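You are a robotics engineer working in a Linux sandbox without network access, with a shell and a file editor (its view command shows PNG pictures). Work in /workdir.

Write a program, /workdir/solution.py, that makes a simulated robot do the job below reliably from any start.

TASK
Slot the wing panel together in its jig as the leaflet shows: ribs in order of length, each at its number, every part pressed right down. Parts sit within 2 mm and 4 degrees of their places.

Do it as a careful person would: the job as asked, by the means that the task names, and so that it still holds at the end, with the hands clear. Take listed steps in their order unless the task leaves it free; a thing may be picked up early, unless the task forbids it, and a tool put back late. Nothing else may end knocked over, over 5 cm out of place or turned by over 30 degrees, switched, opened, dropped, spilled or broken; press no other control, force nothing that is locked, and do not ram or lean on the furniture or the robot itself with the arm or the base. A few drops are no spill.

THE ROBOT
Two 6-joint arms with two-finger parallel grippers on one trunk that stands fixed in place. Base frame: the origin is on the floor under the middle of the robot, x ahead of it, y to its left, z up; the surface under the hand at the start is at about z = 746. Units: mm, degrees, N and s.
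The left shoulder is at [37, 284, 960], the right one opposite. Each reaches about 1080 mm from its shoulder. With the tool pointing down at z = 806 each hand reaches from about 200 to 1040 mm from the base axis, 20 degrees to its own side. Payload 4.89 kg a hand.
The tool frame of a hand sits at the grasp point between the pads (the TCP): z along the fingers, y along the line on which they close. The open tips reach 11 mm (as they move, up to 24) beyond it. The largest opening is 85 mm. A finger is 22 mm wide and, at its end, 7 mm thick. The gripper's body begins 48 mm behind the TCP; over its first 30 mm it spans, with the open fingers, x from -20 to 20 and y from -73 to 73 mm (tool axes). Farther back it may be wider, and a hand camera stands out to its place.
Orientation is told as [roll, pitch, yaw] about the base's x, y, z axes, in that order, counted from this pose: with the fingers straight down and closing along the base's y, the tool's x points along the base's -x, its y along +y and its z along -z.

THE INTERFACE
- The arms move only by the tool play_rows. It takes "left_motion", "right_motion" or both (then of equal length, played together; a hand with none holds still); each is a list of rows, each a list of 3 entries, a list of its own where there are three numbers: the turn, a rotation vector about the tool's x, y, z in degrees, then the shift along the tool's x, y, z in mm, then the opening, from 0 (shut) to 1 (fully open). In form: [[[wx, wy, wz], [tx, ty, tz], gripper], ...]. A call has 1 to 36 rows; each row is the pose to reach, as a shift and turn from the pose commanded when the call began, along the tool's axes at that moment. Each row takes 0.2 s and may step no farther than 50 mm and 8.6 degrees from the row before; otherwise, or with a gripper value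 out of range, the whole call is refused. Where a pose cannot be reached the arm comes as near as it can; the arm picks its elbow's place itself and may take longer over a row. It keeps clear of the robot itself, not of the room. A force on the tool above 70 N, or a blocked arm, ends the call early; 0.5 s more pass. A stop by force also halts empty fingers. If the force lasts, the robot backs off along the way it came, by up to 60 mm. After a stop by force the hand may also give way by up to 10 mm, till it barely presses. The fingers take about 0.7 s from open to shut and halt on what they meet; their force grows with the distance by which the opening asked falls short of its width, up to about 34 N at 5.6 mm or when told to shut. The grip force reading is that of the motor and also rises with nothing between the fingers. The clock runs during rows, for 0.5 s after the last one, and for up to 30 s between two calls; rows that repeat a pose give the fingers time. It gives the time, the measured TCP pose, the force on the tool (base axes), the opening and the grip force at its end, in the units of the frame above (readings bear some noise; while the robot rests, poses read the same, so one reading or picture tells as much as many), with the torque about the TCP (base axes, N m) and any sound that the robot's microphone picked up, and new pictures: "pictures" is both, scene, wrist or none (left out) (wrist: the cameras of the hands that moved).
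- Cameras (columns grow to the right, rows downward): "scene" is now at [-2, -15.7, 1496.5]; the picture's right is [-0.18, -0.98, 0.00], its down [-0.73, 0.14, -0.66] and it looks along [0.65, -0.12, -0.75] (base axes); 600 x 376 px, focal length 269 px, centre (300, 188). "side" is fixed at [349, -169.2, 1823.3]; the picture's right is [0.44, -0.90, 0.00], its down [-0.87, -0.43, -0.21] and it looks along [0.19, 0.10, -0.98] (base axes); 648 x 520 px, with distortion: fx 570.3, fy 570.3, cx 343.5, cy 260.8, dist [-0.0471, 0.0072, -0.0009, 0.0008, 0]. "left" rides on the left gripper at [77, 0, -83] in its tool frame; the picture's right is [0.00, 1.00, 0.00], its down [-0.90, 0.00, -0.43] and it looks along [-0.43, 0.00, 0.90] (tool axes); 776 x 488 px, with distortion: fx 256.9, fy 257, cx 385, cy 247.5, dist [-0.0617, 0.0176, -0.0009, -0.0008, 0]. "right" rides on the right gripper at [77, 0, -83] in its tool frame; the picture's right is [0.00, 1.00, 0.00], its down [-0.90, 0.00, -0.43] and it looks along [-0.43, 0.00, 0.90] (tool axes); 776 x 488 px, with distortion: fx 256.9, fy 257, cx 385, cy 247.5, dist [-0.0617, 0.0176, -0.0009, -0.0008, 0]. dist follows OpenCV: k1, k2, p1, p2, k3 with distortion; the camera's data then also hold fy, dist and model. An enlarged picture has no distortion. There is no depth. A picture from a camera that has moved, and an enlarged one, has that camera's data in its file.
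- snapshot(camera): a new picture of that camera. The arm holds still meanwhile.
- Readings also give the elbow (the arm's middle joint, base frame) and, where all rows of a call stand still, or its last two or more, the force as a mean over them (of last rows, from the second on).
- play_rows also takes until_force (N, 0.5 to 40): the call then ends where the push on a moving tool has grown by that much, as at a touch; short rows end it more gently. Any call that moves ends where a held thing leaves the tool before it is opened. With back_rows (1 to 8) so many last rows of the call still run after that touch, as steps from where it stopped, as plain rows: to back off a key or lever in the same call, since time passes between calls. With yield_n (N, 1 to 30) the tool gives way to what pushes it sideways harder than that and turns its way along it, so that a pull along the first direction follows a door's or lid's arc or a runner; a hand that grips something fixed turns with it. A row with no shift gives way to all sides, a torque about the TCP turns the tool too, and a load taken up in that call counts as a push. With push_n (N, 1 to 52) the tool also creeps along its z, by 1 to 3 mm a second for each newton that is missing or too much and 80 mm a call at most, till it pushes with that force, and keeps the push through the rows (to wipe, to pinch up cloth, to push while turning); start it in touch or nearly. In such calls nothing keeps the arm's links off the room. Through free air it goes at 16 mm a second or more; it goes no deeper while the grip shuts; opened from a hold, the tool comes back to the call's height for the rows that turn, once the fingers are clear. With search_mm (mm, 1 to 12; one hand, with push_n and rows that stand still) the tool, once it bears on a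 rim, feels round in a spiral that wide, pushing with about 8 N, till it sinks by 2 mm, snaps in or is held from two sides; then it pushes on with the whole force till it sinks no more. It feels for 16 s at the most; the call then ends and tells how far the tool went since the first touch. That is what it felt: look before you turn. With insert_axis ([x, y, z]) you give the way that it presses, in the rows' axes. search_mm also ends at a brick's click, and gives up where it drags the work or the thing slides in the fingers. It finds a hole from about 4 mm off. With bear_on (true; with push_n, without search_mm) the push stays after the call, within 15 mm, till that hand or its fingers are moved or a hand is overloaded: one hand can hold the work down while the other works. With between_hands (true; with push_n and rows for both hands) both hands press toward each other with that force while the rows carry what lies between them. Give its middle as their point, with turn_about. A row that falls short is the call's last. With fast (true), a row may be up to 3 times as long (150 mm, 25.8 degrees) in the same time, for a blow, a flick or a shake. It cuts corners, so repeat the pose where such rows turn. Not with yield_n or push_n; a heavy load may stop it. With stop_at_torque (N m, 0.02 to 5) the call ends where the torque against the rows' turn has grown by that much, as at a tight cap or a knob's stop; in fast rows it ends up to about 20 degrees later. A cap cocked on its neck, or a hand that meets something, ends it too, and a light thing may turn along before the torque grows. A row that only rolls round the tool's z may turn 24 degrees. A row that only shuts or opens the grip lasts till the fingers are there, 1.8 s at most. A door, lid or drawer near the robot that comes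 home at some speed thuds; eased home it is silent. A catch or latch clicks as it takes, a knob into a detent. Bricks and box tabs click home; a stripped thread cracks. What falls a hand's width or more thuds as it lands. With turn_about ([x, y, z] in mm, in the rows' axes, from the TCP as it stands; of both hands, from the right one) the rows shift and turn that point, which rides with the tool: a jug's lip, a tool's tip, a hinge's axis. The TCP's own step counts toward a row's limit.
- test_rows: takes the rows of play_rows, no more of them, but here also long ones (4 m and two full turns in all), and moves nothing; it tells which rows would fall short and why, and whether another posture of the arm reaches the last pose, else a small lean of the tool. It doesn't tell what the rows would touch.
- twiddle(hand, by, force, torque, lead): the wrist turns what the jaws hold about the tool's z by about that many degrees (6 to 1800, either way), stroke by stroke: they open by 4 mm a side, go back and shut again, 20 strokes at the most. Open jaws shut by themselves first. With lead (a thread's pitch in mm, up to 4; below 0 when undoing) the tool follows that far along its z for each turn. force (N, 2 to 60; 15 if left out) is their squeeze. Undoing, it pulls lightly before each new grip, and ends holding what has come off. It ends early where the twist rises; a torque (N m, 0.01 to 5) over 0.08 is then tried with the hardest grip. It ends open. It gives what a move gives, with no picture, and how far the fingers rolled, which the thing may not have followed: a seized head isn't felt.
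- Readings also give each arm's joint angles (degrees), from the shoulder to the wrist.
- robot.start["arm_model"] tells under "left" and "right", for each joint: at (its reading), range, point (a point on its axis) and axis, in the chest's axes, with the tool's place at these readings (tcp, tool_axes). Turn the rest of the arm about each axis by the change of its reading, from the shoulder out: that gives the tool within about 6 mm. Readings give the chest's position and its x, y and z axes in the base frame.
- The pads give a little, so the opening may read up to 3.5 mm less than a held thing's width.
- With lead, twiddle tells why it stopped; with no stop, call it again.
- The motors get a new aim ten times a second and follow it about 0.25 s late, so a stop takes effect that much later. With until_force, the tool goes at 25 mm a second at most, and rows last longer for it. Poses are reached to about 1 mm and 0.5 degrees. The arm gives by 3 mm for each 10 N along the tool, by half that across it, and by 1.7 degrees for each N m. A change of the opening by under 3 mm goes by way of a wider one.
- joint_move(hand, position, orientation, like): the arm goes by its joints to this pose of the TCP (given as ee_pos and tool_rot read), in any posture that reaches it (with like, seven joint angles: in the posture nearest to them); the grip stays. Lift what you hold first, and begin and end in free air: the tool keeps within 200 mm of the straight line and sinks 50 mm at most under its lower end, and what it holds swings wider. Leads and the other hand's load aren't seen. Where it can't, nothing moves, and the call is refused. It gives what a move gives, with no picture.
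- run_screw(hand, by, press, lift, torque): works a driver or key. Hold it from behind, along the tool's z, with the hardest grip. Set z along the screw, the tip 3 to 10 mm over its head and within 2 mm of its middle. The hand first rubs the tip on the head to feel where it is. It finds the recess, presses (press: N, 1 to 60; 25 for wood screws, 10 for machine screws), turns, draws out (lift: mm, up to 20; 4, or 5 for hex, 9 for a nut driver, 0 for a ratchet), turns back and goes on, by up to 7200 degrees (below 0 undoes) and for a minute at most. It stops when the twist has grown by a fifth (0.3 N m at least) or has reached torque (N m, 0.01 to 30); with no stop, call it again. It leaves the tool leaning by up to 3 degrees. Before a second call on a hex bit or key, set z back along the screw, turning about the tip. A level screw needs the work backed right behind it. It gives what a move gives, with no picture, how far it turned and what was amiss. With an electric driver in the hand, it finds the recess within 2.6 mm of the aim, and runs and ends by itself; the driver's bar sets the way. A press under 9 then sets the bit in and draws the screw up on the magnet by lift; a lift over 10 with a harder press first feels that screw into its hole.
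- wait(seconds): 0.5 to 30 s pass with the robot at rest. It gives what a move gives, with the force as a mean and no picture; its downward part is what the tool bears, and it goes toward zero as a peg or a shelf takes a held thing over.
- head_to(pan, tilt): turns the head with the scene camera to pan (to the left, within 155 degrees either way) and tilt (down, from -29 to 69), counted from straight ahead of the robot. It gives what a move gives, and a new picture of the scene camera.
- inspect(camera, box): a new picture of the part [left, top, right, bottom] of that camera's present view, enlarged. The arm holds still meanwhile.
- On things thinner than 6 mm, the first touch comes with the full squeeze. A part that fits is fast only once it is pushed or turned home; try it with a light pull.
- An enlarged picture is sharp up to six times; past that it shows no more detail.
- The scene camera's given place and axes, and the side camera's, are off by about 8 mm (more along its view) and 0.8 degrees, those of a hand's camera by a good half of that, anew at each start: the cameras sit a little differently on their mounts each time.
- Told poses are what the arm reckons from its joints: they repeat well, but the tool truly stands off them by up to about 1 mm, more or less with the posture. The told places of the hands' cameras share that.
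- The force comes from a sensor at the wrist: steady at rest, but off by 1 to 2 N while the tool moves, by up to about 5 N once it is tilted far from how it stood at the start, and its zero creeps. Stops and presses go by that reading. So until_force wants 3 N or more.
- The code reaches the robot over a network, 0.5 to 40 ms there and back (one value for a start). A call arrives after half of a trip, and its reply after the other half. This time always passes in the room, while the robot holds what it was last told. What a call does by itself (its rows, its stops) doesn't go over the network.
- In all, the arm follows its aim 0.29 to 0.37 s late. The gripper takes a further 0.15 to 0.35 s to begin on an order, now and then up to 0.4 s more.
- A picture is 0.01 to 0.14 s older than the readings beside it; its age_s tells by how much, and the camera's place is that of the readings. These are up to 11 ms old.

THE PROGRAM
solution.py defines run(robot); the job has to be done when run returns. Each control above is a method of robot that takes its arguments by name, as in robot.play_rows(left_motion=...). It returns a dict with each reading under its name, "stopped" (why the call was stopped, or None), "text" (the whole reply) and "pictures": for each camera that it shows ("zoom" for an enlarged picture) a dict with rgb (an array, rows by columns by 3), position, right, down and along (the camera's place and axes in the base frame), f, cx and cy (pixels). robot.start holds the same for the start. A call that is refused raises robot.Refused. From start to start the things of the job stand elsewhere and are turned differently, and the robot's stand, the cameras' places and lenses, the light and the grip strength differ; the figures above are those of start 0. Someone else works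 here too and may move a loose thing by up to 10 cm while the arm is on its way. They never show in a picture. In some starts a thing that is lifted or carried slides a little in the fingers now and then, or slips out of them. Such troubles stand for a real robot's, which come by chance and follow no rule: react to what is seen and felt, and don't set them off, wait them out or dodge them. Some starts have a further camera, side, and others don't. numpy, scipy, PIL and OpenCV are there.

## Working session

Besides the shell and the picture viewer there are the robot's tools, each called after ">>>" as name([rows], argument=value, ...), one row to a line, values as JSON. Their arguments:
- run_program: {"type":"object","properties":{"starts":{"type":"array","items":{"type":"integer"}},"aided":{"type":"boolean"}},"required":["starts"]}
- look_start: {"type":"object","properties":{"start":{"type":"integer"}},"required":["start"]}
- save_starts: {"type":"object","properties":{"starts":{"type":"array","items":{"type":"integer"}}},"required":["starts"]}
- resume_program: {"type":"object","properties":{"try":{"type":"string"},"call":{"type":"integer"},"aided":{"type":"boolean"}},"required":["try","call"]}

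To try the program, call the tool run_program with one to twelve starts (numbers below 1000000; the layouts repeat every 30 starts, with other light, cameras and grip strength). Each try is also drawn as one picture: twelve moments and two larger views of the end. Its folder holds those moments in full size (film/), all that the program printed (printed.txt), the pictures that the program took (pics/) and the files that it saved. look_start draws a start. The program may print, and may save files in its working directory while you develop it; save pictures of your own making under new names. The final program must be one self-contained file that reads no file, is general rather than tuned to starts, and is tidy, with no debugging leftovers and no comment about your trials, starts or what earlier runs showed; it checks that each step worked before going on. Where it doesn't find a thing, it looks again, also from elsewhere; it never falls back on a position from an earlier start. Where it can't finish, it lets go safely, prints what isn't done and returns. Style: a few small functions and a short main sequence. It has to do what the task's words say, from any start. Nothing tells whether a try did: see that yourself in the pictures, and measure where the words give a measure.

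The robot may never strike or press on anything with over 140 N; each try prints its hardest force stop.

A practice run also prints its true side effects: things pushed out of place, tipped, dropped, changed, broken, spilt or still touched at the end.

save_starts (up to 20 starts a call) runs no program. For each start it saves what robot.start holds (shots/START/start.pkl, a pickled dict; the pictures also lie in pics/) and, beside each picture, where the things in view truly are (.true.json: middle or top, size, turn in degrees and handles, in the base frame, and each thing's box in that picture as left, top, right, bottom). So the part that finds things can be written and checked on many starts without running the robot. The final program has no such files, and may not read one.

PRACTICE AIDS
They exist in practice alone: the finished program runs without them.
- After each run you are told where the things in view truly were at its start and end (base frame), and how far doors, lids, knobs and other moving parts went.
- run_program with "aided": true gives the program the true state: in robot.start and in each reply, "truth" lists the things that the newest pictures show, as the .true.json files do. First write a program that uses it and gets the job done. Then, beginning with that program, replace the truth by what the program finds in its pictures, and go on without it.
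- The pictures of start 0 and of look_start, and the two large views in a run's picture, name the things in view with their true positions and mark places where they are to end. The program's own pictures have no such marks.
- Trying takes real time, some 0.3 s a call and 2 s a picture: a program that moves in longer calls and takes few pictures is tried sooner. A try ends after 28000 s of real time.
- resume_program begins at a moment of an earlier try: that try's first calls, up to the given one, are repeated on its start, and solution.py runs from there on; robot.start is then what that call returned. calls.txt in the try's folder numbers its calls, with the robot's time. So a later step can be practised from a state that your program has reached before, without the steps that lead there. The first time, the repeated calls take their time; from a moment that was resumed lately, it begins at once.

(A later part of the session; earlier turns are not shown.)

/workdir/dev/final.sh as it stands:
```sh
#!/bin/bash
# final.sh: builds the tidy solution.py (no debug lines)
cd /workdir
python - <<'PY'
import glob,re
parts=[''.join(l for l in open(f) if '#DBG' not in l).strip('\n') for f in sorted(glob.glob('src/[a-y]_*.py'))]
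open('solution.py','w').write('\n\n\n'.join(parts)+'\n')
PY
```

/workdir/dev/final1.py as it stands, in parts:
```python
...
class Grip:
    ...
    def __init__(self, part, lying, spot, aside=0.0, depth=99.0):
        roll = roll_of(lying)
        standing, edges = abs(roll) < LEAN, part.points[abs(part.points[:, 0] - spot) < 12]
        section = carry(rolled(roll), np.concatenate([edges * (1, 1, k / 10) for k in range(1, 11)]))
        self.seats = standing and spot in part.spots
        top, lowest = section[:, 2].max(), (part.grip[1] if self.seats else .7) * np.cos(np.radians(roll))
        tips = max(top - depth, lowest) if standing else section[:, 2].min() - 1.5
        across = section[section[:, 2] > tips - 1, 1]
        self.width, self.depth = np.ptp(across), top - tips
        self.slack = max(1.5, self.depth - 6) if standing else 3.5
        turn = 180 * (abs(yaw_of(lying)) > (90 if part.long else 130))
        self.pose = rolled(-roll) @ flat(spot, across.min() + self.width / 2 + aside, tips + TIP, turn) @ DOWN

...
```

```bash
cd /workdir; sed -i 's/> (90 if part.long else 130))/> (100 if part.long else 130))/' src/g_work.py; grep -n "part.long else 130" src/g_work.py; dev/final.sh; cp solution.py dev/final1.py; grep -nE "DBG|LOG|note\(|report\(|dump|merit =|truth" solution.py
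```

```text
25:        turn = 180 * (abs(yaw_of(lying)) > (100 if part.long else 130))
```

>>> run_program(starts=[60,81,86,85])

```text
start 60: the program ran to its end; ended at 717 s after 354 calls; force stops 0; side effects: none; picture: runs/035_start60/film.png
truly, at the start (base frame, mm): wing rib middle [609.0, 263.0, 766.0], turned -90.0 degrees; wing rib middle [591.0, 236.0, 764.0], turned -90.0 degrees; wing rib middle [622.0, 209.0, 767.0], turned -90.0 degrees; wing rib middle [600.0, 182.0, 765.0], turned -90.0 degrees; wing rib middle [586.0, 155.0, 763.0], turned -90.0 degrees; wing rib middle [613.0, 128.0, 766.0], turned -90.0 degrees; wing rib middle [595.0, 101.0, 764.0], turned -90.0 degrees; wing rib middle [617.0, 74.0, 767.0], turned -90.0 degrees; wing rib middle [604.0, 47.0, 765.0], turned -90.0 degrees; main spar middle [660.0, -412.0, 761.0], turned 0.0 degrees; rear spar middle [599.0, -203.0, 758.0], turned -34.0 degrees; top spar middle [660.0, -474.0, 762.0], turned 0.0 degrees; leading edge strip middle [660.0, -507.0, 758.0], turned 0.0 degrees; trailing edge strip middle [660.0, -546.0, 756.0], turned 0.0 degrees; yellow video plug middle [679.0, 345.0, 746.0], turned -90.0 degrees; yellow video lead middle [586.0, 369.0, 743.0]
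truly, at the end (base frame, mm): wing rib middle [613.0, -142.0, 765.0], turned -90.0 degrees; wing rib middle [595.0, -294.0, 764.0], turned -90.0 degrees; wing rib middle [626.0, -28.0, 767.0], turned -90.0 degrees; wing rib middle [604.0, -218.0, 765.0], turned -90.0 degrees; wing rib middle [590.0, -332.0, 763.0], turned -90.0 degrees; wing rib middle [617.0, -104.0, 766.0], turned -90.0 degrees; wing rib middle [599.0, -256.0, 764.0], turned -90.0 degrees; wing rib middle [622.0, -66.0, 767.0], turned -90.0 degrees; wing rib middle [608.0, -180.0, 765.0], turned -90.0 degrees; main spar middle [564.0, -180.0, 761.0], turned 90.0 degrees; rear spar middle [610.0, -180.0, 758.0], turned 90.0 degrees; top spar middle [587.0, -180.0, 773.0], turned -90.0 degrees; leading edge strip middle [535.0, -180.0, 758.0], turned -90.0 degrees; trailing edge strip middle [684.0, -180.0, 756.0], turned -103.0 degrees; red power lead middle [558.0, 525.0, 742.0]; yellow video lead middle [586.0, 369.0, 743.0]
Looking again: the rib 9 slipped out of the fingers
The wing panel is together.

start 81: the program ran to its end; ended at 832 s after 406 calls; force stops 0; side effects: none; picture: runs/035_start81/film.png
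truly, at the start (base frame, mm): wing rib middle [659.0, 313.0, 766.0], turned -90.0 degrees; wing rib middle [641.0, 286.0, 764.0], turned -90.0 degrees; wing rib middle [672.0, 259.0, 767.0], turned -90.0 degrees; wing rib middle [650.0, 232.0, 765.0], turned -90.0 degrees; wing rib middle [636.0, 205.0, 763.0], turned -90.0 degrees; wing rib middle [663.0, 178.0, 766.0], turned -90.0 degrees; wing rib middle [645.0, 151.0, 764.0], turned -90.0 degrees; wing rib middle [667.0, 124.0, 767.0], turned -90.0 degrees; wing rib middle [654.0, 97.0, 765.0], turned -90.0 degrees; main spar middle [710.0, -362.0, 761.0], turned 0.0 degrees; rear spar middle [710.0, -393.0, 758.0], turned 0.0 degrees; top spar middle [710.0, -424.0, 762.0], turned 0.0 degrees; leading edge strip middle [611.0, -206.0, 758.0], turned 174.0 degrees; trailing edge strip middle [710.0, -496.0, 756.0], turned 0.0 degrees; yellow video lead middle [636.0, 419.0, 743.0]; yellow video plug middle [729.0, 395.0, 746.0], turned -90.0 degrees
truly, at the end (base frame, mm): wing rib middle [662.0, -92.0, 765.0], turned -90.0 degrees; wing rib middle [644.0, -244.0, 764.0], turned -90.0 degrees; wing rib middle [675.0, 22.0, 767.0], turned -90.0 degrees; wing rib middle [653.0, -168.0, 765.0], turned -90.0 degrees; wing rib middle [639.0, -282.0, 763.0], turned -90.0 degrees; wing rib middle [666.0, -54.0, 766.0], turned -90.0 degrees; wing rib middle [648.0, -206.0, 764.0], turned -90.0 degrees; wing rib middle [671.0, -16.0, 767.0], turned -90.0 degrees; wing rib middle [657.0, -130.0, 765.0], turned -90.0 degrees; main spar middle [614.0, -130.0, 761.0], turned 90.0 degrees; rear spar middle [660.0, -130.0, 758.0], turned 90.0 degrees; top spar middle [635.0, -130.0, 773.0], turned -90.0 degrees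; leading edge strip middle [585.0, -130.0, 758.0], turned -90.0 degrees; trailing edge strip middle [734.0, -131.0, 756.0], turned -103.0 degrees; red power lead middle [608.0, 575.0, 742.0]; yellow video lead middle [636.0, 419.0, 743.0]
Looking again: the rib 8 slipped out of the fingers
Looking again: the rib 8 has to be taken anew
Looking again: the rib 9 is no longer where it was
The wing panel is together.

start 86: the program ran to its end; ended at 623 s after 322 calls; force stops 0; side effects: none; picture: runs/035_start86/film.png
truly, at the start (base frame, mm): wing rib middle [659.0, 413.0, 766.0], turned -90.0 degrees; wing rib middle [641.0, 386.0, 764.0], turned -90.0 degrees; wing rib middle [672.0, 359.0, 767.0], turned -90.0 degrees; wing rib middle [650.0, 332.0, 765.0], turned -90.0 degrees; wing rib middle [636.0, 305.0, 763.0], turned -90.0 degrees; wing rib middle [663.0, 278.0, 766.0], turned -90.0 degrees; wing rib middle [645.0, 251.0, 764.0], turned -90.0 degrees; wing rib middle [668.0, 224.0, 767.0], turned -90.0 degrees; wing rib middle [654.0, 197.0, 765.0], turned -90.0 degrees; main spar middle [710.0, -262.0, 761.0], turned 0.0 degrees; rear spar middle [677.0, -186.0, 758.0], turned -3.0 degrees; top spar middle [710.0, -324.0, 762.0], turned 0.0 degrees; leading edge strip middle [772.0, -471.0, 746.0], turned -5.0 degrees; trailing edge strip middle [710.0, -396.0, 756.0], turned 0.0 degrees; yellow video lead middle [636.0, 519.0, 743.0]; yellow video plug middle [729.0, 495.0, 746.0], turned -90.0 degrees
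truly, at the end (base frame, mm): wing rib middle [662.0, 8.0, 765.0], turned -90.0 degrees; wing rib middle [645.0, -144.0, 764.0], turned -90.0 degrees; wing rib middle [676.0, 122.0, 767.0], turned -90.0 degrees; wing rib middle [653.0, -68.0, 765.0], turned -90.0 degrees; wing rib middle [640.0, -182.0, 763.0], turned -90.0 degrees; wing rib middle [667.0, 46.0, 766.0], turned -90.0 degrees; wing rib middle [649.0, -106.0, 764.0], turned -90.0 degrees; wing rib middle [671.0, 84.0, 767.0], turned -90.0 degrees; wing rib middle [658.0, -30.0, 765.0], turned -90.0 degrees; main spar middle [614.0, -30.0, 761.0], turned 90.0 degrees; rear spar middle [660.0, -30.0, 758.0], turned 90.0 degrees; top spar middle [636.0, -30.0, 773.0], turned -90.0 degrees; leading edge strip middle [585.0, -30.0, 758.0], turned -90.0 degrees; trailing edge strip middle [734.0, -30.0, 756.0], turned -103.0 degrees; yellow video lead middle [636.0, 519.0, 743.0]; red power lead middle [608.0, 675.0, 742.0]
The wing panel is together.

start 85: the program ran to its end; ended at 703 s after 352 calls; force stops 0; side effects: none; picture: runs/035_start85/film.png
truly, at the start (base frame, mm): wing rib middle [659.0, 463.0, 766.0], turned -90.0 degrees; wing rib middle [641.0, 436.0, 764.0], turned -90.0 degrees; wing rib middle [672.0, 409.0, 767.0], turned -90.0 degrees; wing rib middle [650.0, 382.0, 765.0], turned -90.0 degrees; wing rib middle [636.0, 355.0, 763.0], turned -90.0 degrees; wing rib middle [663.0, 328.0, 766.0], turned -90.0 degrees; wing rib middle [645.0, 301.0, 764.0], turned -90.0 degrees; wing rib middle [668.0, 274.0, 767.0], turned -90.0 degrees; wing rib middle [654.0, 247.0, 765.0], turned -90.0 degrees; main spar middle [710.0, -212.0, 761.0], turned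 0.0 degrees; rear spar middle [710.0, -243.0, 758.0], turned 0.0 degrees; top spar middle [710.0, -274.0, 762.0], turned 0.0 degrees; leading edge strip middle [583.0, 23.0, 758.0], turned -13.0 degrees; trailing edge strip middle [710.0, -346.0, 756.0], turned 0.0 degrees; yellow video lead middle [636.0, 569.0, 743.0]; yellow video plug middle [729.0, 545.0, 746.0], turned -90.0 degrees
truly, at the end (base frame, mm): wing rib middle [663.0, 58.0, 765.0], turned -90.0 degrees; wing rib middle [645.0, -95.0, 764.0], turned -90.0 degrees; wing rib middle [676.0, 172.0, 767.0], turned -90.0 degrees; wing rib middle [654.0, -18.0, 765.0], turned -90.0 degrees; wing rib middle [640.0, -132.0, 763.0], turned -90.0 degrees; wing rib middle [667.0, 96.0, 766.0], turned -90.0 degrees; wing rib middle [649.0, -56.0, 764.0], turned -90.0 degrees; wing rib middle [672.0, 134.0, 767.0], turned -90.0 degrees; wing rib middle [658.0, 20.0, 765.0], turned -90.0 degrees; main spar middle [614.0, 19.0, 761.0], turned -90.0 degrees; rear spar middle [660.0, 19.0, 758.0], turned -90.0 degrees; top spar middle [636.0, 21.0, 773.0], turned -90.0 degrees; leading edge strip middle [585.0, 20.0, 758.0], turned -90.0 degrees; trailing edge strip middle [734.0, 19.0, 756.0], turned -103.0 degrees; yellow video lead middle [636.0, 569.0, 743.0]; red power lead middle [608.0, 725.0, 742.0]
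Looking again: the trailing edge slipped out of the fingers
The wing panel is together.
```

```bash
cd /workdir; ls runs/035_start81 runs/035_start81/film; ls runs/035_start81/pics | head -8; tail -5 runs/035_start81/calls.txt | cut -c1-200; grep -c . runs/035_start81/calls.txt; cat dev/score.py | head -30
```

```text
runs/035_start81:
calls.txt
film
film.png
pics
printed.txt
solution.py

runs/035_start81/film:
00_0s.png
01_31s.png
02_97s.png
03_124s.png
04_155s.png
05_195s.png
06_260s.png
07_330s.png
08_420s.png
09_519s.png
10_678s.png
11_832s.png
000_left.json
000_left.png
000_right.json
000_right.png
000_scene.json
000_scene.png
000_side.json
000_side.png
402 820.1 s inspect
403 822.4 s play_rows
404 822.4 s inspect
405 829.5 s play_rows
406 831.6 s play_rows
406
# paste-free check of a run: last survey's truth is only there when aided; else use the reply
```

View /workdir/runs/035_start81/film.png

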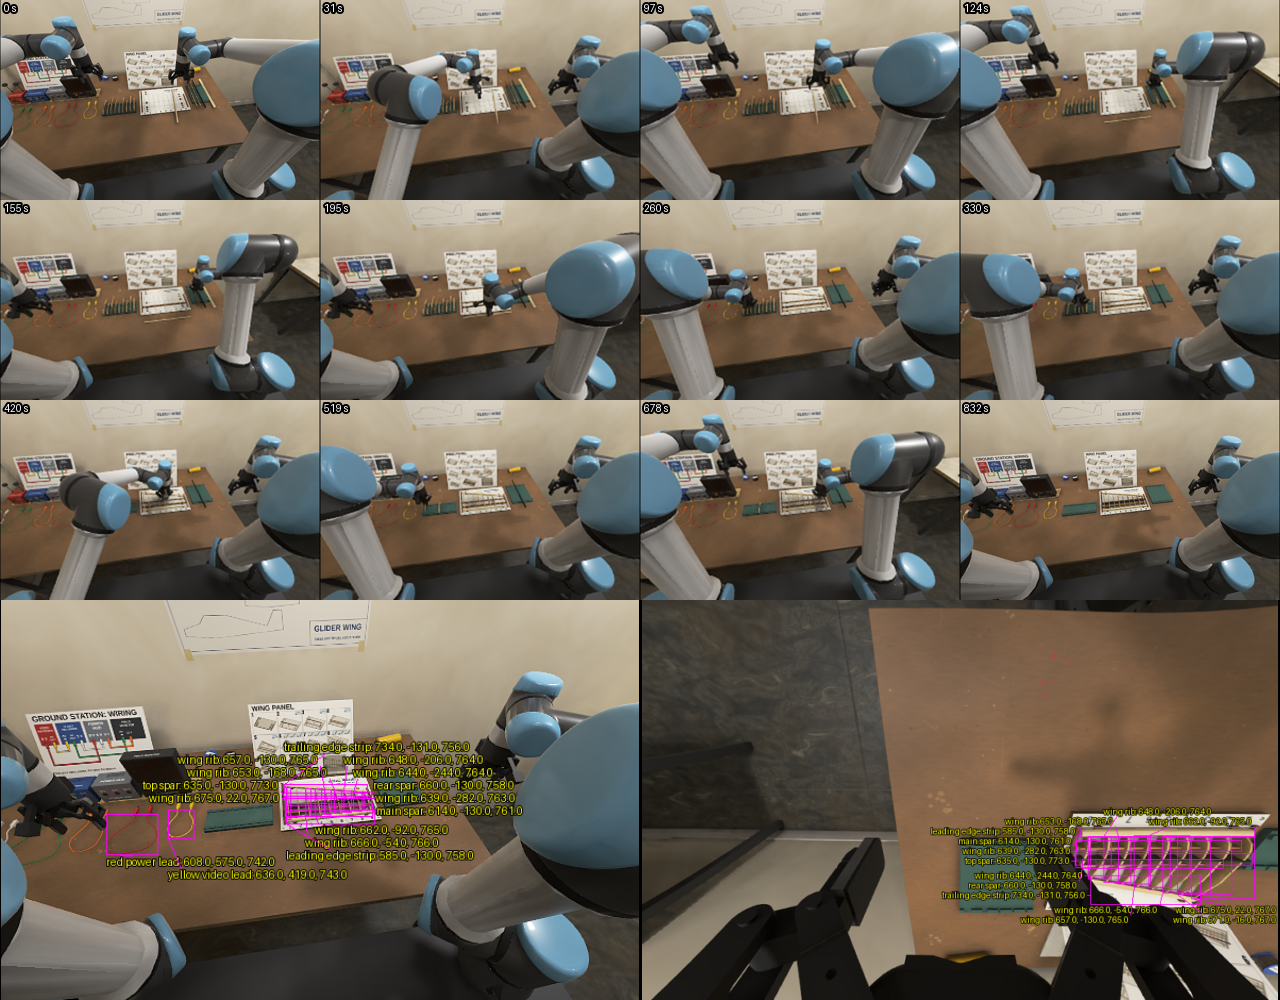

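>>> run_program(starts=[61,75,82,74,66,83,87,72])

```text
start 61: the program ran to its end; ended at 705 s after 367 calls; force stops 0; side effects: none; picture: runs/036_start61/film.png
truly, at the start (base frame, mm): wing rib middle [609.0, 413.0, 766.0], turned -90.0 degrees; wing rib middle [591.0, 386.0, 764.0], turned -90.0 degrees; wing rib middle [622.0, 359.0, 767.0], turned -90.0 degrees; wing rib middle [600.0, 332.0, 765.0], turned -90.0 degrees; wing rib middle [586.0, 305.0, 763.0], turned -90.0 degrees; wing rib middle [613.0, 278.0, 766.0], turned -90.0 degrees; wing rib middle [595.0, 251.0, 764.0], turned -90.0 degrees; wing rib middle [618.0, 224.0, 767.0], turned -90.0 degrees; wing rib middle [604.0, 197.0, 765.0], turned -90.0 degrees; main spar middle [660.0, -262.0, 761.0], turned 0.0 degrees; rear spar middle [514.0, 32.0, 758.0], turned -2.0 degrees; top spar middle [660.0, -324.0, 762.0], turned 0.0 degrees; leading edge strip middle [660.0, -357.0, 758.0], turned 0.0 degrees; trailing edge strip middle [660.0, -396.0, 756.0], turned 0.0 degrees; yellow video plug middle [679.0, 495.0, 746.0], turned -90.0 degrees; yellow video lead middle [586.0, 519.0, 743.0]
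truly, at the end (base frame, mm): wing rib middle [612.0, 8.0, 765.0], turned -90.0 degrees; wing rib middle [595.0, -144.0, 764.0], turned -90.0 degrees; wing rib middle [625.0, 122.0, 767.0], turned -90.0 degrees; wing rib middle [603.0, -68.0, 765.0], turned -90.0 degrees; wing rib middle [590.0, -182.0, 763.0], turned -90.0 degrees; wing rib middle [617.0, 46.0, 766.0], turned -90.0 degrees; wing rib middle [599.0, -106.0, 764.0], turned -90.0 degrees; wing rib middle [621.0, 84.0, 767.0], turned -90.0 degrees; wing rib middle [608.0, -30.0, 765.0], turned -90.0 degrees; main spar middle [564.0, -30.0, 761.0], turned 90.0 degrees; rear spar middle [610.0, -30.0, 758.0], turned 90.0 degrees; top spar middle [586.0, -30.0, 773.0], turned -90.0 degrees; leading edge strip middle [535.0, -30.0, 758.0], turned -90.0 degrees; trailing edge strip middle [684.0, -31.0, 756.0], turned -103.0 degrees; yellow video lead middle [586.0, 519.0, 743.0]; red power lead middle [558.0, 675.0, 742.0]
Looking again: the rear spar slipped out of the fingers
Looking again: the rib 8 slipped out of the fingers
The wing panel is together.

start 75: the program ran to its end; ended at 669 s after 318 calls; force stops 0; side effects: none; picture: runs/036_start75/film.png
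truly, at the start (base frame, mm): wing rib middle [609.0, 363.0, 766.0], turned -90.0 degrees; wing rib middle [591.0, 336.0, 764.0], turned -90.0 degrees; wing rib middle [622.0, 309.0, 767.0], turned -90.0 degrees; wing rib middle [600.0, 282.0, 765.0], turned -90.0 degrees; wing rib middle [586.0, 255.0, 763.0], turned -90.0 degrees; wing rib middle [613.0, 228.0, 766.0], turned -90.0 degrees; wing rib middle [595.0, 201.0, 764.0], turned -90.0 degrees; wing rib middle [618.0, 174.0, 767.0], turned -90.0 degrees; wing rib middle [604.0, 147.0, 765.0], turned -90.0 degrees; main spar middle [660.0, -312.0, 761.0], turned 0.0 degrees; rear spar middle [572.0, -101.0, 758.0], turned -135.0 degrees; top spar middle [660.0, -374.0, 762.0], turned 0.0 degrees; leading edge strip middle [729.0, -507.0, 746.0], turned -176.0 degrees; trailing edge strip middle [660.0, -446.0, 756.0], turned 0.0 degrees; leaflet middle [896.0, -61.0, 873.0], turned -89.0 degrees; yellow video lead middle [586.0, 469.0, 743.0]
truly, at the end (base frame, mm): wing rib middle [612.0, -42.0, 765.0], turned -90.0 degrees; wing rib middle [594.0, -195.0, 764.0], turned -90.0 degrees; wing rib middle [626.0, 72.0, 767.0], turned -90.0 degrees; wing rib middle [603.0, -118.0, 765.0], turned -90.0 degrees; wing rib middle [589.0, -233.0, 763.0], turned -90.0 degrees; wing rib middle [617.0, -4.0, 766.0], turned -90.0 degrees; wing rib middle [599.0, -156.0, 764.0], turned -90.0 degrees; wing rib middle [621.0, 34.0, 767.0], turned -90.0 degrees; wing rib middle [608.0, -80.0, 765.0], turned -90.0 degrees; main spar middle [564.0, -81.0, 761.0], turned -90.0 degrees; rear spar middle [610.0, -81.0, 758.0], turned 90.0 degrees; top spar middle [586.0, -80.0, 773.0], turned -90.0 degrees; leading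 edge strip middle [535.0, -80.0, 758.0], turned -90.0 degrees; trailing edge strip middle [684.0, -81.0, 756.0], turned -103.0 degrees; yellow video lead middle [586.0, 469.0, 743.0]; red power lead middle [558.0, 625.0, 742.0]
The wing panel is together.

start 82: the program ran to its end; ended at 651 s after 328 calls; force stops 0; side effects: none; picture: runs/036_start82/film.png
truly, at the start (base frame, mm): wing rib middle [609.0, 413.0, 766.0], turned -90.0 degrees; wing rib middle [591.0, 386.0, 764.0], turned -90.0 degrees; wing rib middle [622.0, 359.0, 767.0], turned -90.0 degrees; wing rib middle [600.0, 332.0, 765.0], turned -90.0 degrees; wing rib middle [586.0, 305.0, 763.0], turned -90.0 degrees; wing rib middle [613.0, 278.0, 766.0], turned -90.0 degrees; wing rib middle [595.0, 251.0, 764.0], turned -90.0 degrees; wing rib middle [618.0, 224.0, 767.0], turned -90.0 degrees; wing rib middle [604.0, 197.0, 765.0], turned -90.0 degrees; main spar middle [660.0, -262.0, 761.0], turned 0.0 degrees; rear spar middle [598.0, -50.0, 758.0], turned 51.0 degrees; top spar middle [670.0, -324.0, 762.0], turned 0.0 degrees; leading edge strip middle [660.0, -357.0, 758.0], turned 0.0 degrees; trailing edge strip middle [660.0, -396.0, 756.0], turned 0.0 degrees; leaflet middle [878.0, -16.0, 873.0], turned -90.0 degrees; yellow video lead middle [586.0, 519.0, 743.0]
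truly, at the end (base frame, mm): wing rib middle [612.0, 8.0, 765.0], turned -90.0 degrees; wing rib middle [594.0, -144.0, 764.0], turned -90.0 degrees; wing rib middle [626.0, 122.0, 767.0], turned -90.0 degrees; wing rib middle [603.0, -68.0, 765.0], turned -90.0 degrees; wing rib middle [589.0, -182.0, 763.0], turned -90.0 degrees; wing rib middle [617.0, 46.0, 766.0], turned -90.0 degrees; wing rib middle [599.0, -106.0, 764.0], turned -90.0 degrees; wing rib middle [622.0, 84.0, 767.0], turned -90.0 degrees; wing rib middle [608.0, -30.0, 765.0], turned -90.0 degrees; main spar middle [564.0, -30.0, 761.0], turned 90.0 degrees; rear spar middle [610.0, -30.0, 758.0], turned 90.0 degrees; top spar middle [586.0, -30.0, 773.0], turned -90.0 degrees; leading edge strip middle [535.0, -30.0, 758.0], turned -90.0 degrees; trailing edge strip middle [684.0, -30.0, 756.0], turned -103.0 degrees; yellow video lead middle [586.0, 519.0, 743.0]; red power lead middle [558.0, 675.0, 742.0]
The wing panel is together.

start 74: the program ran to its end; ended at 613 s after 157 calls; force stops 0; side effects: none; picture: runs/036_start74/film.png
truly, at the start (base frame, mm): wing rib middle [709.0, 263.0, 766.0], turned -90.0 degrees; wing rib middle [691.0, 236.0, 764.0], turned -90.0 degrees; wing rib middle [722.0, 209.0, 767.0], turned -90.0 degrees; wing rib middle [700.0, 182.0, 765.0], turned -90.0 degrees; wing rib middle [686.0, 155.0, 763.0], turned -90.0 degrees; wing rib middle [713.0, 128.0, 766.0], turned -90.0 degrees; wing rib middle [695.0, 101.0, 764.0], turned -90.0 degrees; wing rib middle [717.0, 74.0, 767.0], turned -90.0 degrees; wing rib middle [704.0, 47.0, 765.0], turned -90.0 degrees; main spar middle [760.0, -412.0, 761.0], turned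 0.0 degrees; rear spar middle [663.0, -207.0, 758.0], turned 164.0 degrees; top spar middle [760.0, -474.0, 762.0], turned 0.0 degrees; leading edge strip middle [760.0, -507.0, 758.0], turned 0.0 degrees; trailing edge strip middle [760.0, -546.0, 756.0], turned 0.0 degrees; yellow video lead middle [686.0, 369.0, 743.0]; yellow video plug middle [779.0, 345.0, 746.0], turned -90.0 degrees
truly, at the end (base frame, mm): wing rib middle [709.0, 263.0, 766.0], turned -90.0 degrees; wing rib middle [691.0, 236.0, 764.0], turned -90.0 degrees; wing rib middle [722.0, 209.0, 767.0], turned -90.0 degrees; wing rib middle [700.0, 182.0, 765.0], turned -90.0 degrees; wing rib middle [686.0, 155.0, 763.0], turned -90.0 degrees; wing rib middle [713.0, 128.0, 766.0], turned -90.0 degrees; wing rib middle [695.0, 101.0, 764.0], turned -90.0 degrees; wing rib middle [717.0, 74.0, 767.0], turned -90.0 degrees; wing rib middle [704.0, 47.0, 765.0], turned -90.0 degrees; main spar middle [760.0, -412.0, 761.0], turned 0.0 degrees; rear spar middle [663.0, -207.0, 758.0], turned 164.0 degrees; top spar middle [760.0, -474.0, 762.0], turned 0.0 degrees; leading edge strip middle [760.0, -507.0, 758.0], turned 0.0 degrees; trailing edge strip middle [760.0, -546.0, 756.0], turned 0.0 degrees; red power lead middle [658.0, 525.0, 742.0]; yellow video lead middle [686.0, 369.0, 743.0]
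Looking again: the plan on the jig was not recognised
Looking again: the plan on the jig was not recognised
Looking again: the plan on the jig was not recognised
Looking again: the plan on the jig was not recognised
Looking again: the plan on the jig was not recognised
Looking again: the plan on the jig was not recognised
Looking again: the plan on the jig was not recognised
Looking again: the plan on the jig was not recognised
Looking again: the plan on the jig was not recognised
Looking again: the plan on the jig was not recognised
Looking again: the plan on the jig was not recognised
Looking again: the plan on the jig was not recognised
Looking again: the plan on the jig was not recognised
Looking again: the plan on the jig was not recognised
Looking again: the plan on the jig was not recognised
Looking again: the plan on the jig was not recognised
Looking again: the plan on the jig was not recognised
Looking again: the plan on the jig was not recognised
Looking again: the plan on the jig was not recognised
Looking again: the plan on the jig was not recognised
Looking again: the plan on the jig was not recognised
Looking again: the plan on the jig was not recognised
Looking again: the plan on the jig was not recognised
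Looking again: the plan on the jig was not recognised
Looking again: the plan on the jig was not recognised
Looking again: the plan on the jig was not recognised
Looking again: the plan on the jig was not recognised
Looking again: the plan on the jig was not recognised
Looking again: the plan on the jig was not recognised
Looking again: the plan on the jig was not recognised
Not in place: main spar, rear spar, leading edge, trailing edge, rib 1, rib 2, rib 3, rib 4, rib 5, rib 6, rib 7, rib 8, rib 9, top spar

start 66: the program ran to its end; ended at 899 s after 443 calls; force stops 0; side effects: none; picture: runs/036_start66/film.png
truly, at the start (base frame, mm): wing rib middle [609.0, 463.0, 766.0], turned -90.0 degrees; wing rib middle [591.0, 436.0, 764.0], turned -90.0 degrees; wing rib middle [622.0, 409.0, 767.0], turned -90.0 degrees; wing rib middle [600.0, 382.0, 765.0], turned -90.0 degrees; wing rib middle [586.0, 355.0, 763.0], turned -90.0 degrees; wing rib middle [613.0, 328.0, 766.0], turned -90.0 degrees; wing rib middle [595.0, 301.0, 764.0], turned -90.0 degrees; wing rib middle [618.0, 274.0, 767.0], turned -90.0 degrees; wing rib middle [604.0, 247.0, 765.0], turned -90.0 degrees; main spar middle [660.0, -212.0, 761.0], turned 0.0 degrees; rear spar middle [588.0, -416.0, 746.0], turned 172.0 degrees; top spar middle [660.0, -274.0, 762.0], turned 0.0 degrees; leading edge strip middle [660.0, -307.0, 758.0], turned 0.0 degrees; trailing edge strip middle [660.0, -346.0, 756.0], turned 0.0 degrees; yellow video lead middle [586.0, 569.0, 743.0]; yellow video plug middle [679.0, 545.0, 746.0], turned -90.0 degrees
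truly, at the end (base frame, mm): wing rib middle [613.0, 58.0, 765.0], turned -90.0 degrees; wing rib middle [595.0, -94.0, 764.0], turned -90.0 degrees; wing rib middle [626.0, 172.0, 767.0], turned -90.0 degrees; wing rib middle [604.0, -18.0, 765.0], turned -90.0 degrees; wing rib middle [590.0, -132.0, 763.0], turned -90.0 degrees; wing rib middle [617.0, 96.0, 766.0], turned -90.0 degrees; wing rib middle [599.0, -56.0, 764.0], turned -90.0 degrees; wing rib middle [622.0, 134.0, 767.0], turned -90.0 degrees; wing rib middle [608.0, 20.0, 765.0], turned -90.0 degrees; main spar middle [564.0, 20.0, 761.0], turned 90.0 degrees; rear spar middle [610.0, 20.0, 758.0], turned 90.0 degrees; top spar middle [587.0, 20.0, 773.0], turned -90.0 degrees; leading edge strip middle [535.0, 20.0, 758.0], turned -90.0 degrees; trailing edge strip middle [684.0, 19.0, 756.0], turned -103.0 degrees; yellow video lead middle [586.0, 569.0, 743.0]; yellow video plug middle [679.0, 545.0, 746.0], turned -90.0 degrees
Looking again: the trailing edge slipped out of the fingers
Looking again: the trailing edge has to be taken anew
Looking again: the trailing edge has to be taken anew
The wing panel is together.

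start 83: the program ran to its end; ended at 1036 s after 516 calls; force stops 30, the hardest at 104 N; side effects: none; picture: runs/036_start83/film.png
truly, at the start (base frame, mm): wing rib middle [659.0, 463.0, 766.0], turned -90.0 degrees; wing rib middle [641.0, 436.0, 764.0], turned -90.0 degrees; wing rib middle [672.0, 409.0, 767.0], turned -90.0 degrees; wing rib middle [650.0, 382.0, 765.0], turned -90.0 degrees; wing rib middle [636.0, 355.0, 763.0], turned -90.0 degrees; wing rib middle [683.0, 328.0, 766.0], turned -91.0 degrees; wing rib middle [645.0, 301.0, 764.0], turned -90.0 degrees; wing rib middle [668.0, 274.0, 767.0], turned -90.0 degrees; wing rib middle [654.0, 247.0, 765.0], turned -90.0 degrees; main spar middle [710.0, -212.0, 761.0], turned 0.0 degrees; rear spar middle [710.0, -243.0, 758.0], turned 0.0 degrees; top spar middle [710.0, -274.0, 762.0], turned 0.0 degrees; leading edge strip middle [710.0, -307.0, 758.0], turned 0.0 degrees; trailing edge strip middle [710.0, -346.0, 756.0], turned 0.0 degrees; yellow video lead middle [636.0, 569.0, 743.0]; yellow video plug middle [729.0, 545.0, 746.0], turned -90.0 degrees
truly, at the end (base frame, mm): wing rib middle [662.0, 58.0, 765.0], turned -90.0 degrees; wing rib middle [644.0, -94.0, 764.0], turned -90.0 degrees; wing rib middle [676.0, 172.0, 767.0], turned -90.0 degrees; wing rib middle [653.0, -18.0, 765.0], turned -90.0 degrees; wing rib middle [640.0, -133.0, 763.0], turned -90.0 degrees; wing rib middle [667.0, 96.0, 766.0], turned -90.0 degrees; wing rib middle [649.0, -56.0, 764.0], turned -90.0 degrees; wing rib middle [671.0, 134.0, 767.0], turned -90.0 degrees; wing rib middle [658.0, 20.0, 765.0], turned -90.0 degrees; main spar middle [614.0, 20.0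, 761.0], turned 90.0 degrees; rear spar middle [660.0, 20.0, 758.0], turned -90.0 degrees; top spar middle [636.0, 20.0, 773.0], turned -90.0 degrees; leading edge strip middle [585.0, 20.0, 758.0], turned -90.0 degrees; trailing edge strip middle [734.0, 19.0, 756.0], turned -103.0 degrees; yellow video lead middle [636.0, 569.0, 743.0]; red power lead middle [608.0, 725.0, 742.0]
Looking again: the left arm did not get where it was sent
Looking again: the leading edge is no longer where it was
Looking again: the leading edge is no longer where it was
Looking again: the leading edge was not recognised in the fingers
Looking again: the left arm did not get where it was sent
Looking again: the rib 4 is no longer where it was
The wing panel is together.

start 87: the program ran to its end; ended at 655 s after 329 calls; force stops 0; side effects: none; picture: runs/036_start87/film.png
truly, at the start (base frame, mm): wing rib middle [609.0, 413.0, 766.0], turned -90.0 degrees; wing rib middle [591.0, 386.0, 764.0], turned -90.0 degrees; wing rib middle [622.0, 359.0, 767.0], turned -90.0 degrees; wing rib middle [600.0, 332.0, 765.0], turned -90.0 degrees; wing rib middle [586.0, 305.0, 763.0], turned -90.0 degrees; wing rib middle [613.0, 278.0, 766.0], turned -90.0 degrees; wing rib middle [595.0, 251.0, 764.0], turned -90.0 degrees; wing rib middle [618.0, 224.0, 767.0], turned -90.0 degrees; wing rib middle [604.0, 197.0, 765.0], turned -90.0 degrees; main spar middle [660.0, -262.0, 761.0], turned 0.0 degrees; rear spar middle [589.0, -78.0, 758.0], turned 155.0 degrees; top spar middle [655.0, -235.0, 750.0], turned 0.0 degrees; leading edge strip middle [718.0, -481.0, 746.0], turned 10.0 degrees; trailing edge strip middle [660.0, -396.0, 756.0], turned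 0.0 degrees; yellow video plug middle [679.0, 495.0, 746.0], turned -90.0 degrees; yellow video lead middle [586.0, 519.0, 743.0]
truly, at the end (base frame, mm): wing rib middle [612.0, 8.0, 765.0], turned -90.0 degrees; wing rib middle [595.0, -144.0, 764.0], turned -90.0 degrees; wing rib middle [626.0, 122.0, 767.0], turned -90.0 degrees; wing rib middle [604.0, -68.0, 765.0], turned -90.0 degrees; wing rib middle [590.0, -182.0, 763.0], turned -90.0 degrees; wing rib middle [617.0, 46.0, 766.0], turned -90.0 degrees; wing rib middle [599.0, -106.0, 764.0], turned -90.0 degrees; wing rib middle [621.0, 84.0, 767.0], turned -90.0 degrees; wing rib middle [608.0, -30.0, 765.0], turned -90.0 degrees; main spar middle [564.0, -30.0, 761.0], turned 90.0 degrees; rear spar middle [610.0, -30.0, 758.0], turned -90.0 degrees; top spar middle [586.0, -30.0, 773.0], turned -90.0 degrees; leading edge strip middle [535.0, -30.0, 758.0], turned -90.0 degrees; trailing edge strip middle [684.0, -30.0, 756.0], turned -103.0 degrees; yellow video lead middle [586.0, 519.0, 743.0]; red power lead middle [558.0, 675.0, 742.0]
The wing panel is together.

start 72: the program ran to its end; ended at 683 s after 321 calls; force stops 0; side effects: none; picture: runs/036_start72/film.png
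truly, at the start (base frame, mm): wing rib middle [709.0, 413.0, 766.0], turned -90.0 degrees; wing rib middle [691.0, 386.0, 764.0], turned -90.0 degrees; wing rib middle [722.0, 359.0, 767.0], turned -90.0 degrees; wing rib middle [700.0, 332.0, 765.0], turned -90.0 degrees; wing rib middle [686.0, 305.0, 763.0], turned -90.0 degrees; wing rib middle [713.0, 278.0, 766.0], turned -90.0 degrees; wing rib middle [695.0, 251.0, 764.0], turned -90.0 degrees; wing rib middle [718.0, 224.0, 767.0], turned -90.0 degrees; wing rib middle [704.0, 197.0, 765.0], turned -90.0 degrees; main spar middle [760.0, -262.0, 761.0], turned 0.0 degrees; rear spar middle [760.0, -293.0, 758.0], turned 0.0 degrees; top spar middle [760.0, -324.0, 762.0], turned 0.0 degrees; leading edge strip middle [760.0, -357.0, 758.0], turned 0.0 degrees; trailing edge strip middle [760.0, -396.0, 756.0], turned 0.0 degrees; yellow video lead middle [686.0, 519.0, 743.0]; leaflet middle [993.0, 25.0, 873.0], turned -83.0 degrees
truly, at the end (base frame, mm): wing rib middle [713.0, 8.0, 765.0], turned -90.0 degrees; wing rib middle [695.0, -144.0, 764.0], turned -89.0 degrees; wing rib middle [726.0, 122.0, 767.0], turned -90.0 degrees; wing rib middle [704.0, -68.0, 765.0], turned -90.0 degrees; wing rib middle [690.0, -183.0, 763.0], turned -89.0 degrees; wing rib middle [717.0, 46.0, 766.0], turned -90.0 degrees; wing rib middle [699.0, -106.0, 764.0], turned -89.0 degrees; wing rib middle [722.0, 84.0, 767.0], turned -90.0 degrees; wing rib middle [708.0, -30.0, 765.0], turned -90.0 degrees; main spar middle [664.0, -31.0, 761.0], turned 90.0 degrees; rear spar middle [710.0, -30.0, 758.0], turned 90.0 degrees; top spar middle [687.0, -30.0, 773.0], turned -90.0 degrees; leading edge strip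 middle [635.0, -30.0, 758.0], turned -90.0 degrees; trailing edge strip middle [784.0, -31.0, 756.0], turned -103.0 degrees; yellow video lead middle [686.0, 519.0, 743.0]; red power lead middle [658.0, 675.0, 742.0]
Looking again: the rear spar slipped out of the fingers
The wing panel is together.
```

```bash
cd /workdir; cat runs/036_start83/calls.txt | cut -c1-220 | awk 'NR<140' | grep -v "s inspect$" | head -130; ls runs/036_start83/pics | wc -l;  ls runs/036_start74/pics | head -40
```

```text
1 2.3 s play_rows
2 4.0 s play_rows
3 8.2 s play_rows
4 12.5 s play_rows
5 16.7 s play_rows
6 21.3 s play_rows
7 24.7 s play_rows
8 26.4 s play_rows
9 30.6 s play_rows
10 34.9 s play_rows
11 39.1 s play_rows
12 44.0 s play_rows
14 47.9 s play_rows
15 51.5 s play_rows
17 53.7 s play_rows
19 56.1 s play_rows
21 59.6 s play_rows
23 61.8 s play_rows
25 64.0 s play_rows
27 95.5 s play_rows
29 98.2 s play_rows
31 100.0 s play_rows
33 103.1 s play_rows
35 105.0 s play_rows
36 106.9 s play_rows
37 108.5 s play_rows
38 109.9 s play_rows
39 113.9 s play_rows
40 117.3 s play_rows
43 118.8 s play_rows
44 119.8 s play_rows
45 120.8 s play_rows
46 123.2 s play_rows
47 124.6 s play_rows
48 126.5 s play_rows
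49 127.7 s play_rows
51 131.3 s play_rows
52 134.9 s play_rows
54 136.9 s play_rows
55 138.5 s play_rows
56 140.1 s play_rows
57 141.6 s play_rows
58 145.6 s play_rows
59 149.0 s play_rows
62 150.4 s play_rows
63 151.4 s play_rows
64 152.4 s play_rows
65 154.6 s play_rows
66 161.8 s play_rows
67 162.8 s play_rows
68 163.8 s play_rows
69 165.2 s play_rows
70 167.1 s play_rows
71 168.3 s play_rows
73 172.4 s play_rows
74 176.9 s play_rows
76 178.1 s play_rows
78 181.3 s play_rows
79 186.8 s play_rows
81 190.2 s play_rows
82 194.6 s play_rows
84 196.9 s play_rows
86 199.1 s play_rows
88 202.3 s play_rows
90 204.6 s play_rows
92 206.8 s play_rows
94 214.9 s play_rows
96 216.2 s play_rows
98 221.0 s play_rows
100 224.1 s play_rows
102 226.5 s play_rows
104 228.7 s play_rows
106 233.2 s play_rows
108 235.4 s play_rows
110 237.7 s play_rows
112 256.1 s play_rows
114 260.8 s play_rows
116 262.1 s play_rows
118 264.7 s play_rows
120 268.6 s play_rows
122 270.9 s play_rows
124 273.1 s play_rows
126 274.3 s play_rows
128 275.8 s play_rows
130 277.1 s play_rows
132 309.1 s play_rows
134 311.0 s play_rows
136 312.6 s play_rows
138 314.4 s play_rows
390
000_left.json
000_left.png
000_right.json
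000_right.png
000_scene.json
000_scene.png
000_side.json
000_side.png
001_right.json
001_right.png
002_right.json
002_right.png
003_right.json
003_right.png
005_right.json
005_right.png
006_right.json
006_right.png
009_left.json
009_left.png
011_left.json
011_left.png
012_left.json
012_left.png
014_left.json
014_left.png
015_left.json
015_left.png
017_left.json
017_left.png
018_left.json
018_left.png
020_left.json
020_left.png
021_left.json
021_left.png
023_left.json
023_left.png
024_left.json
024_left.png
```

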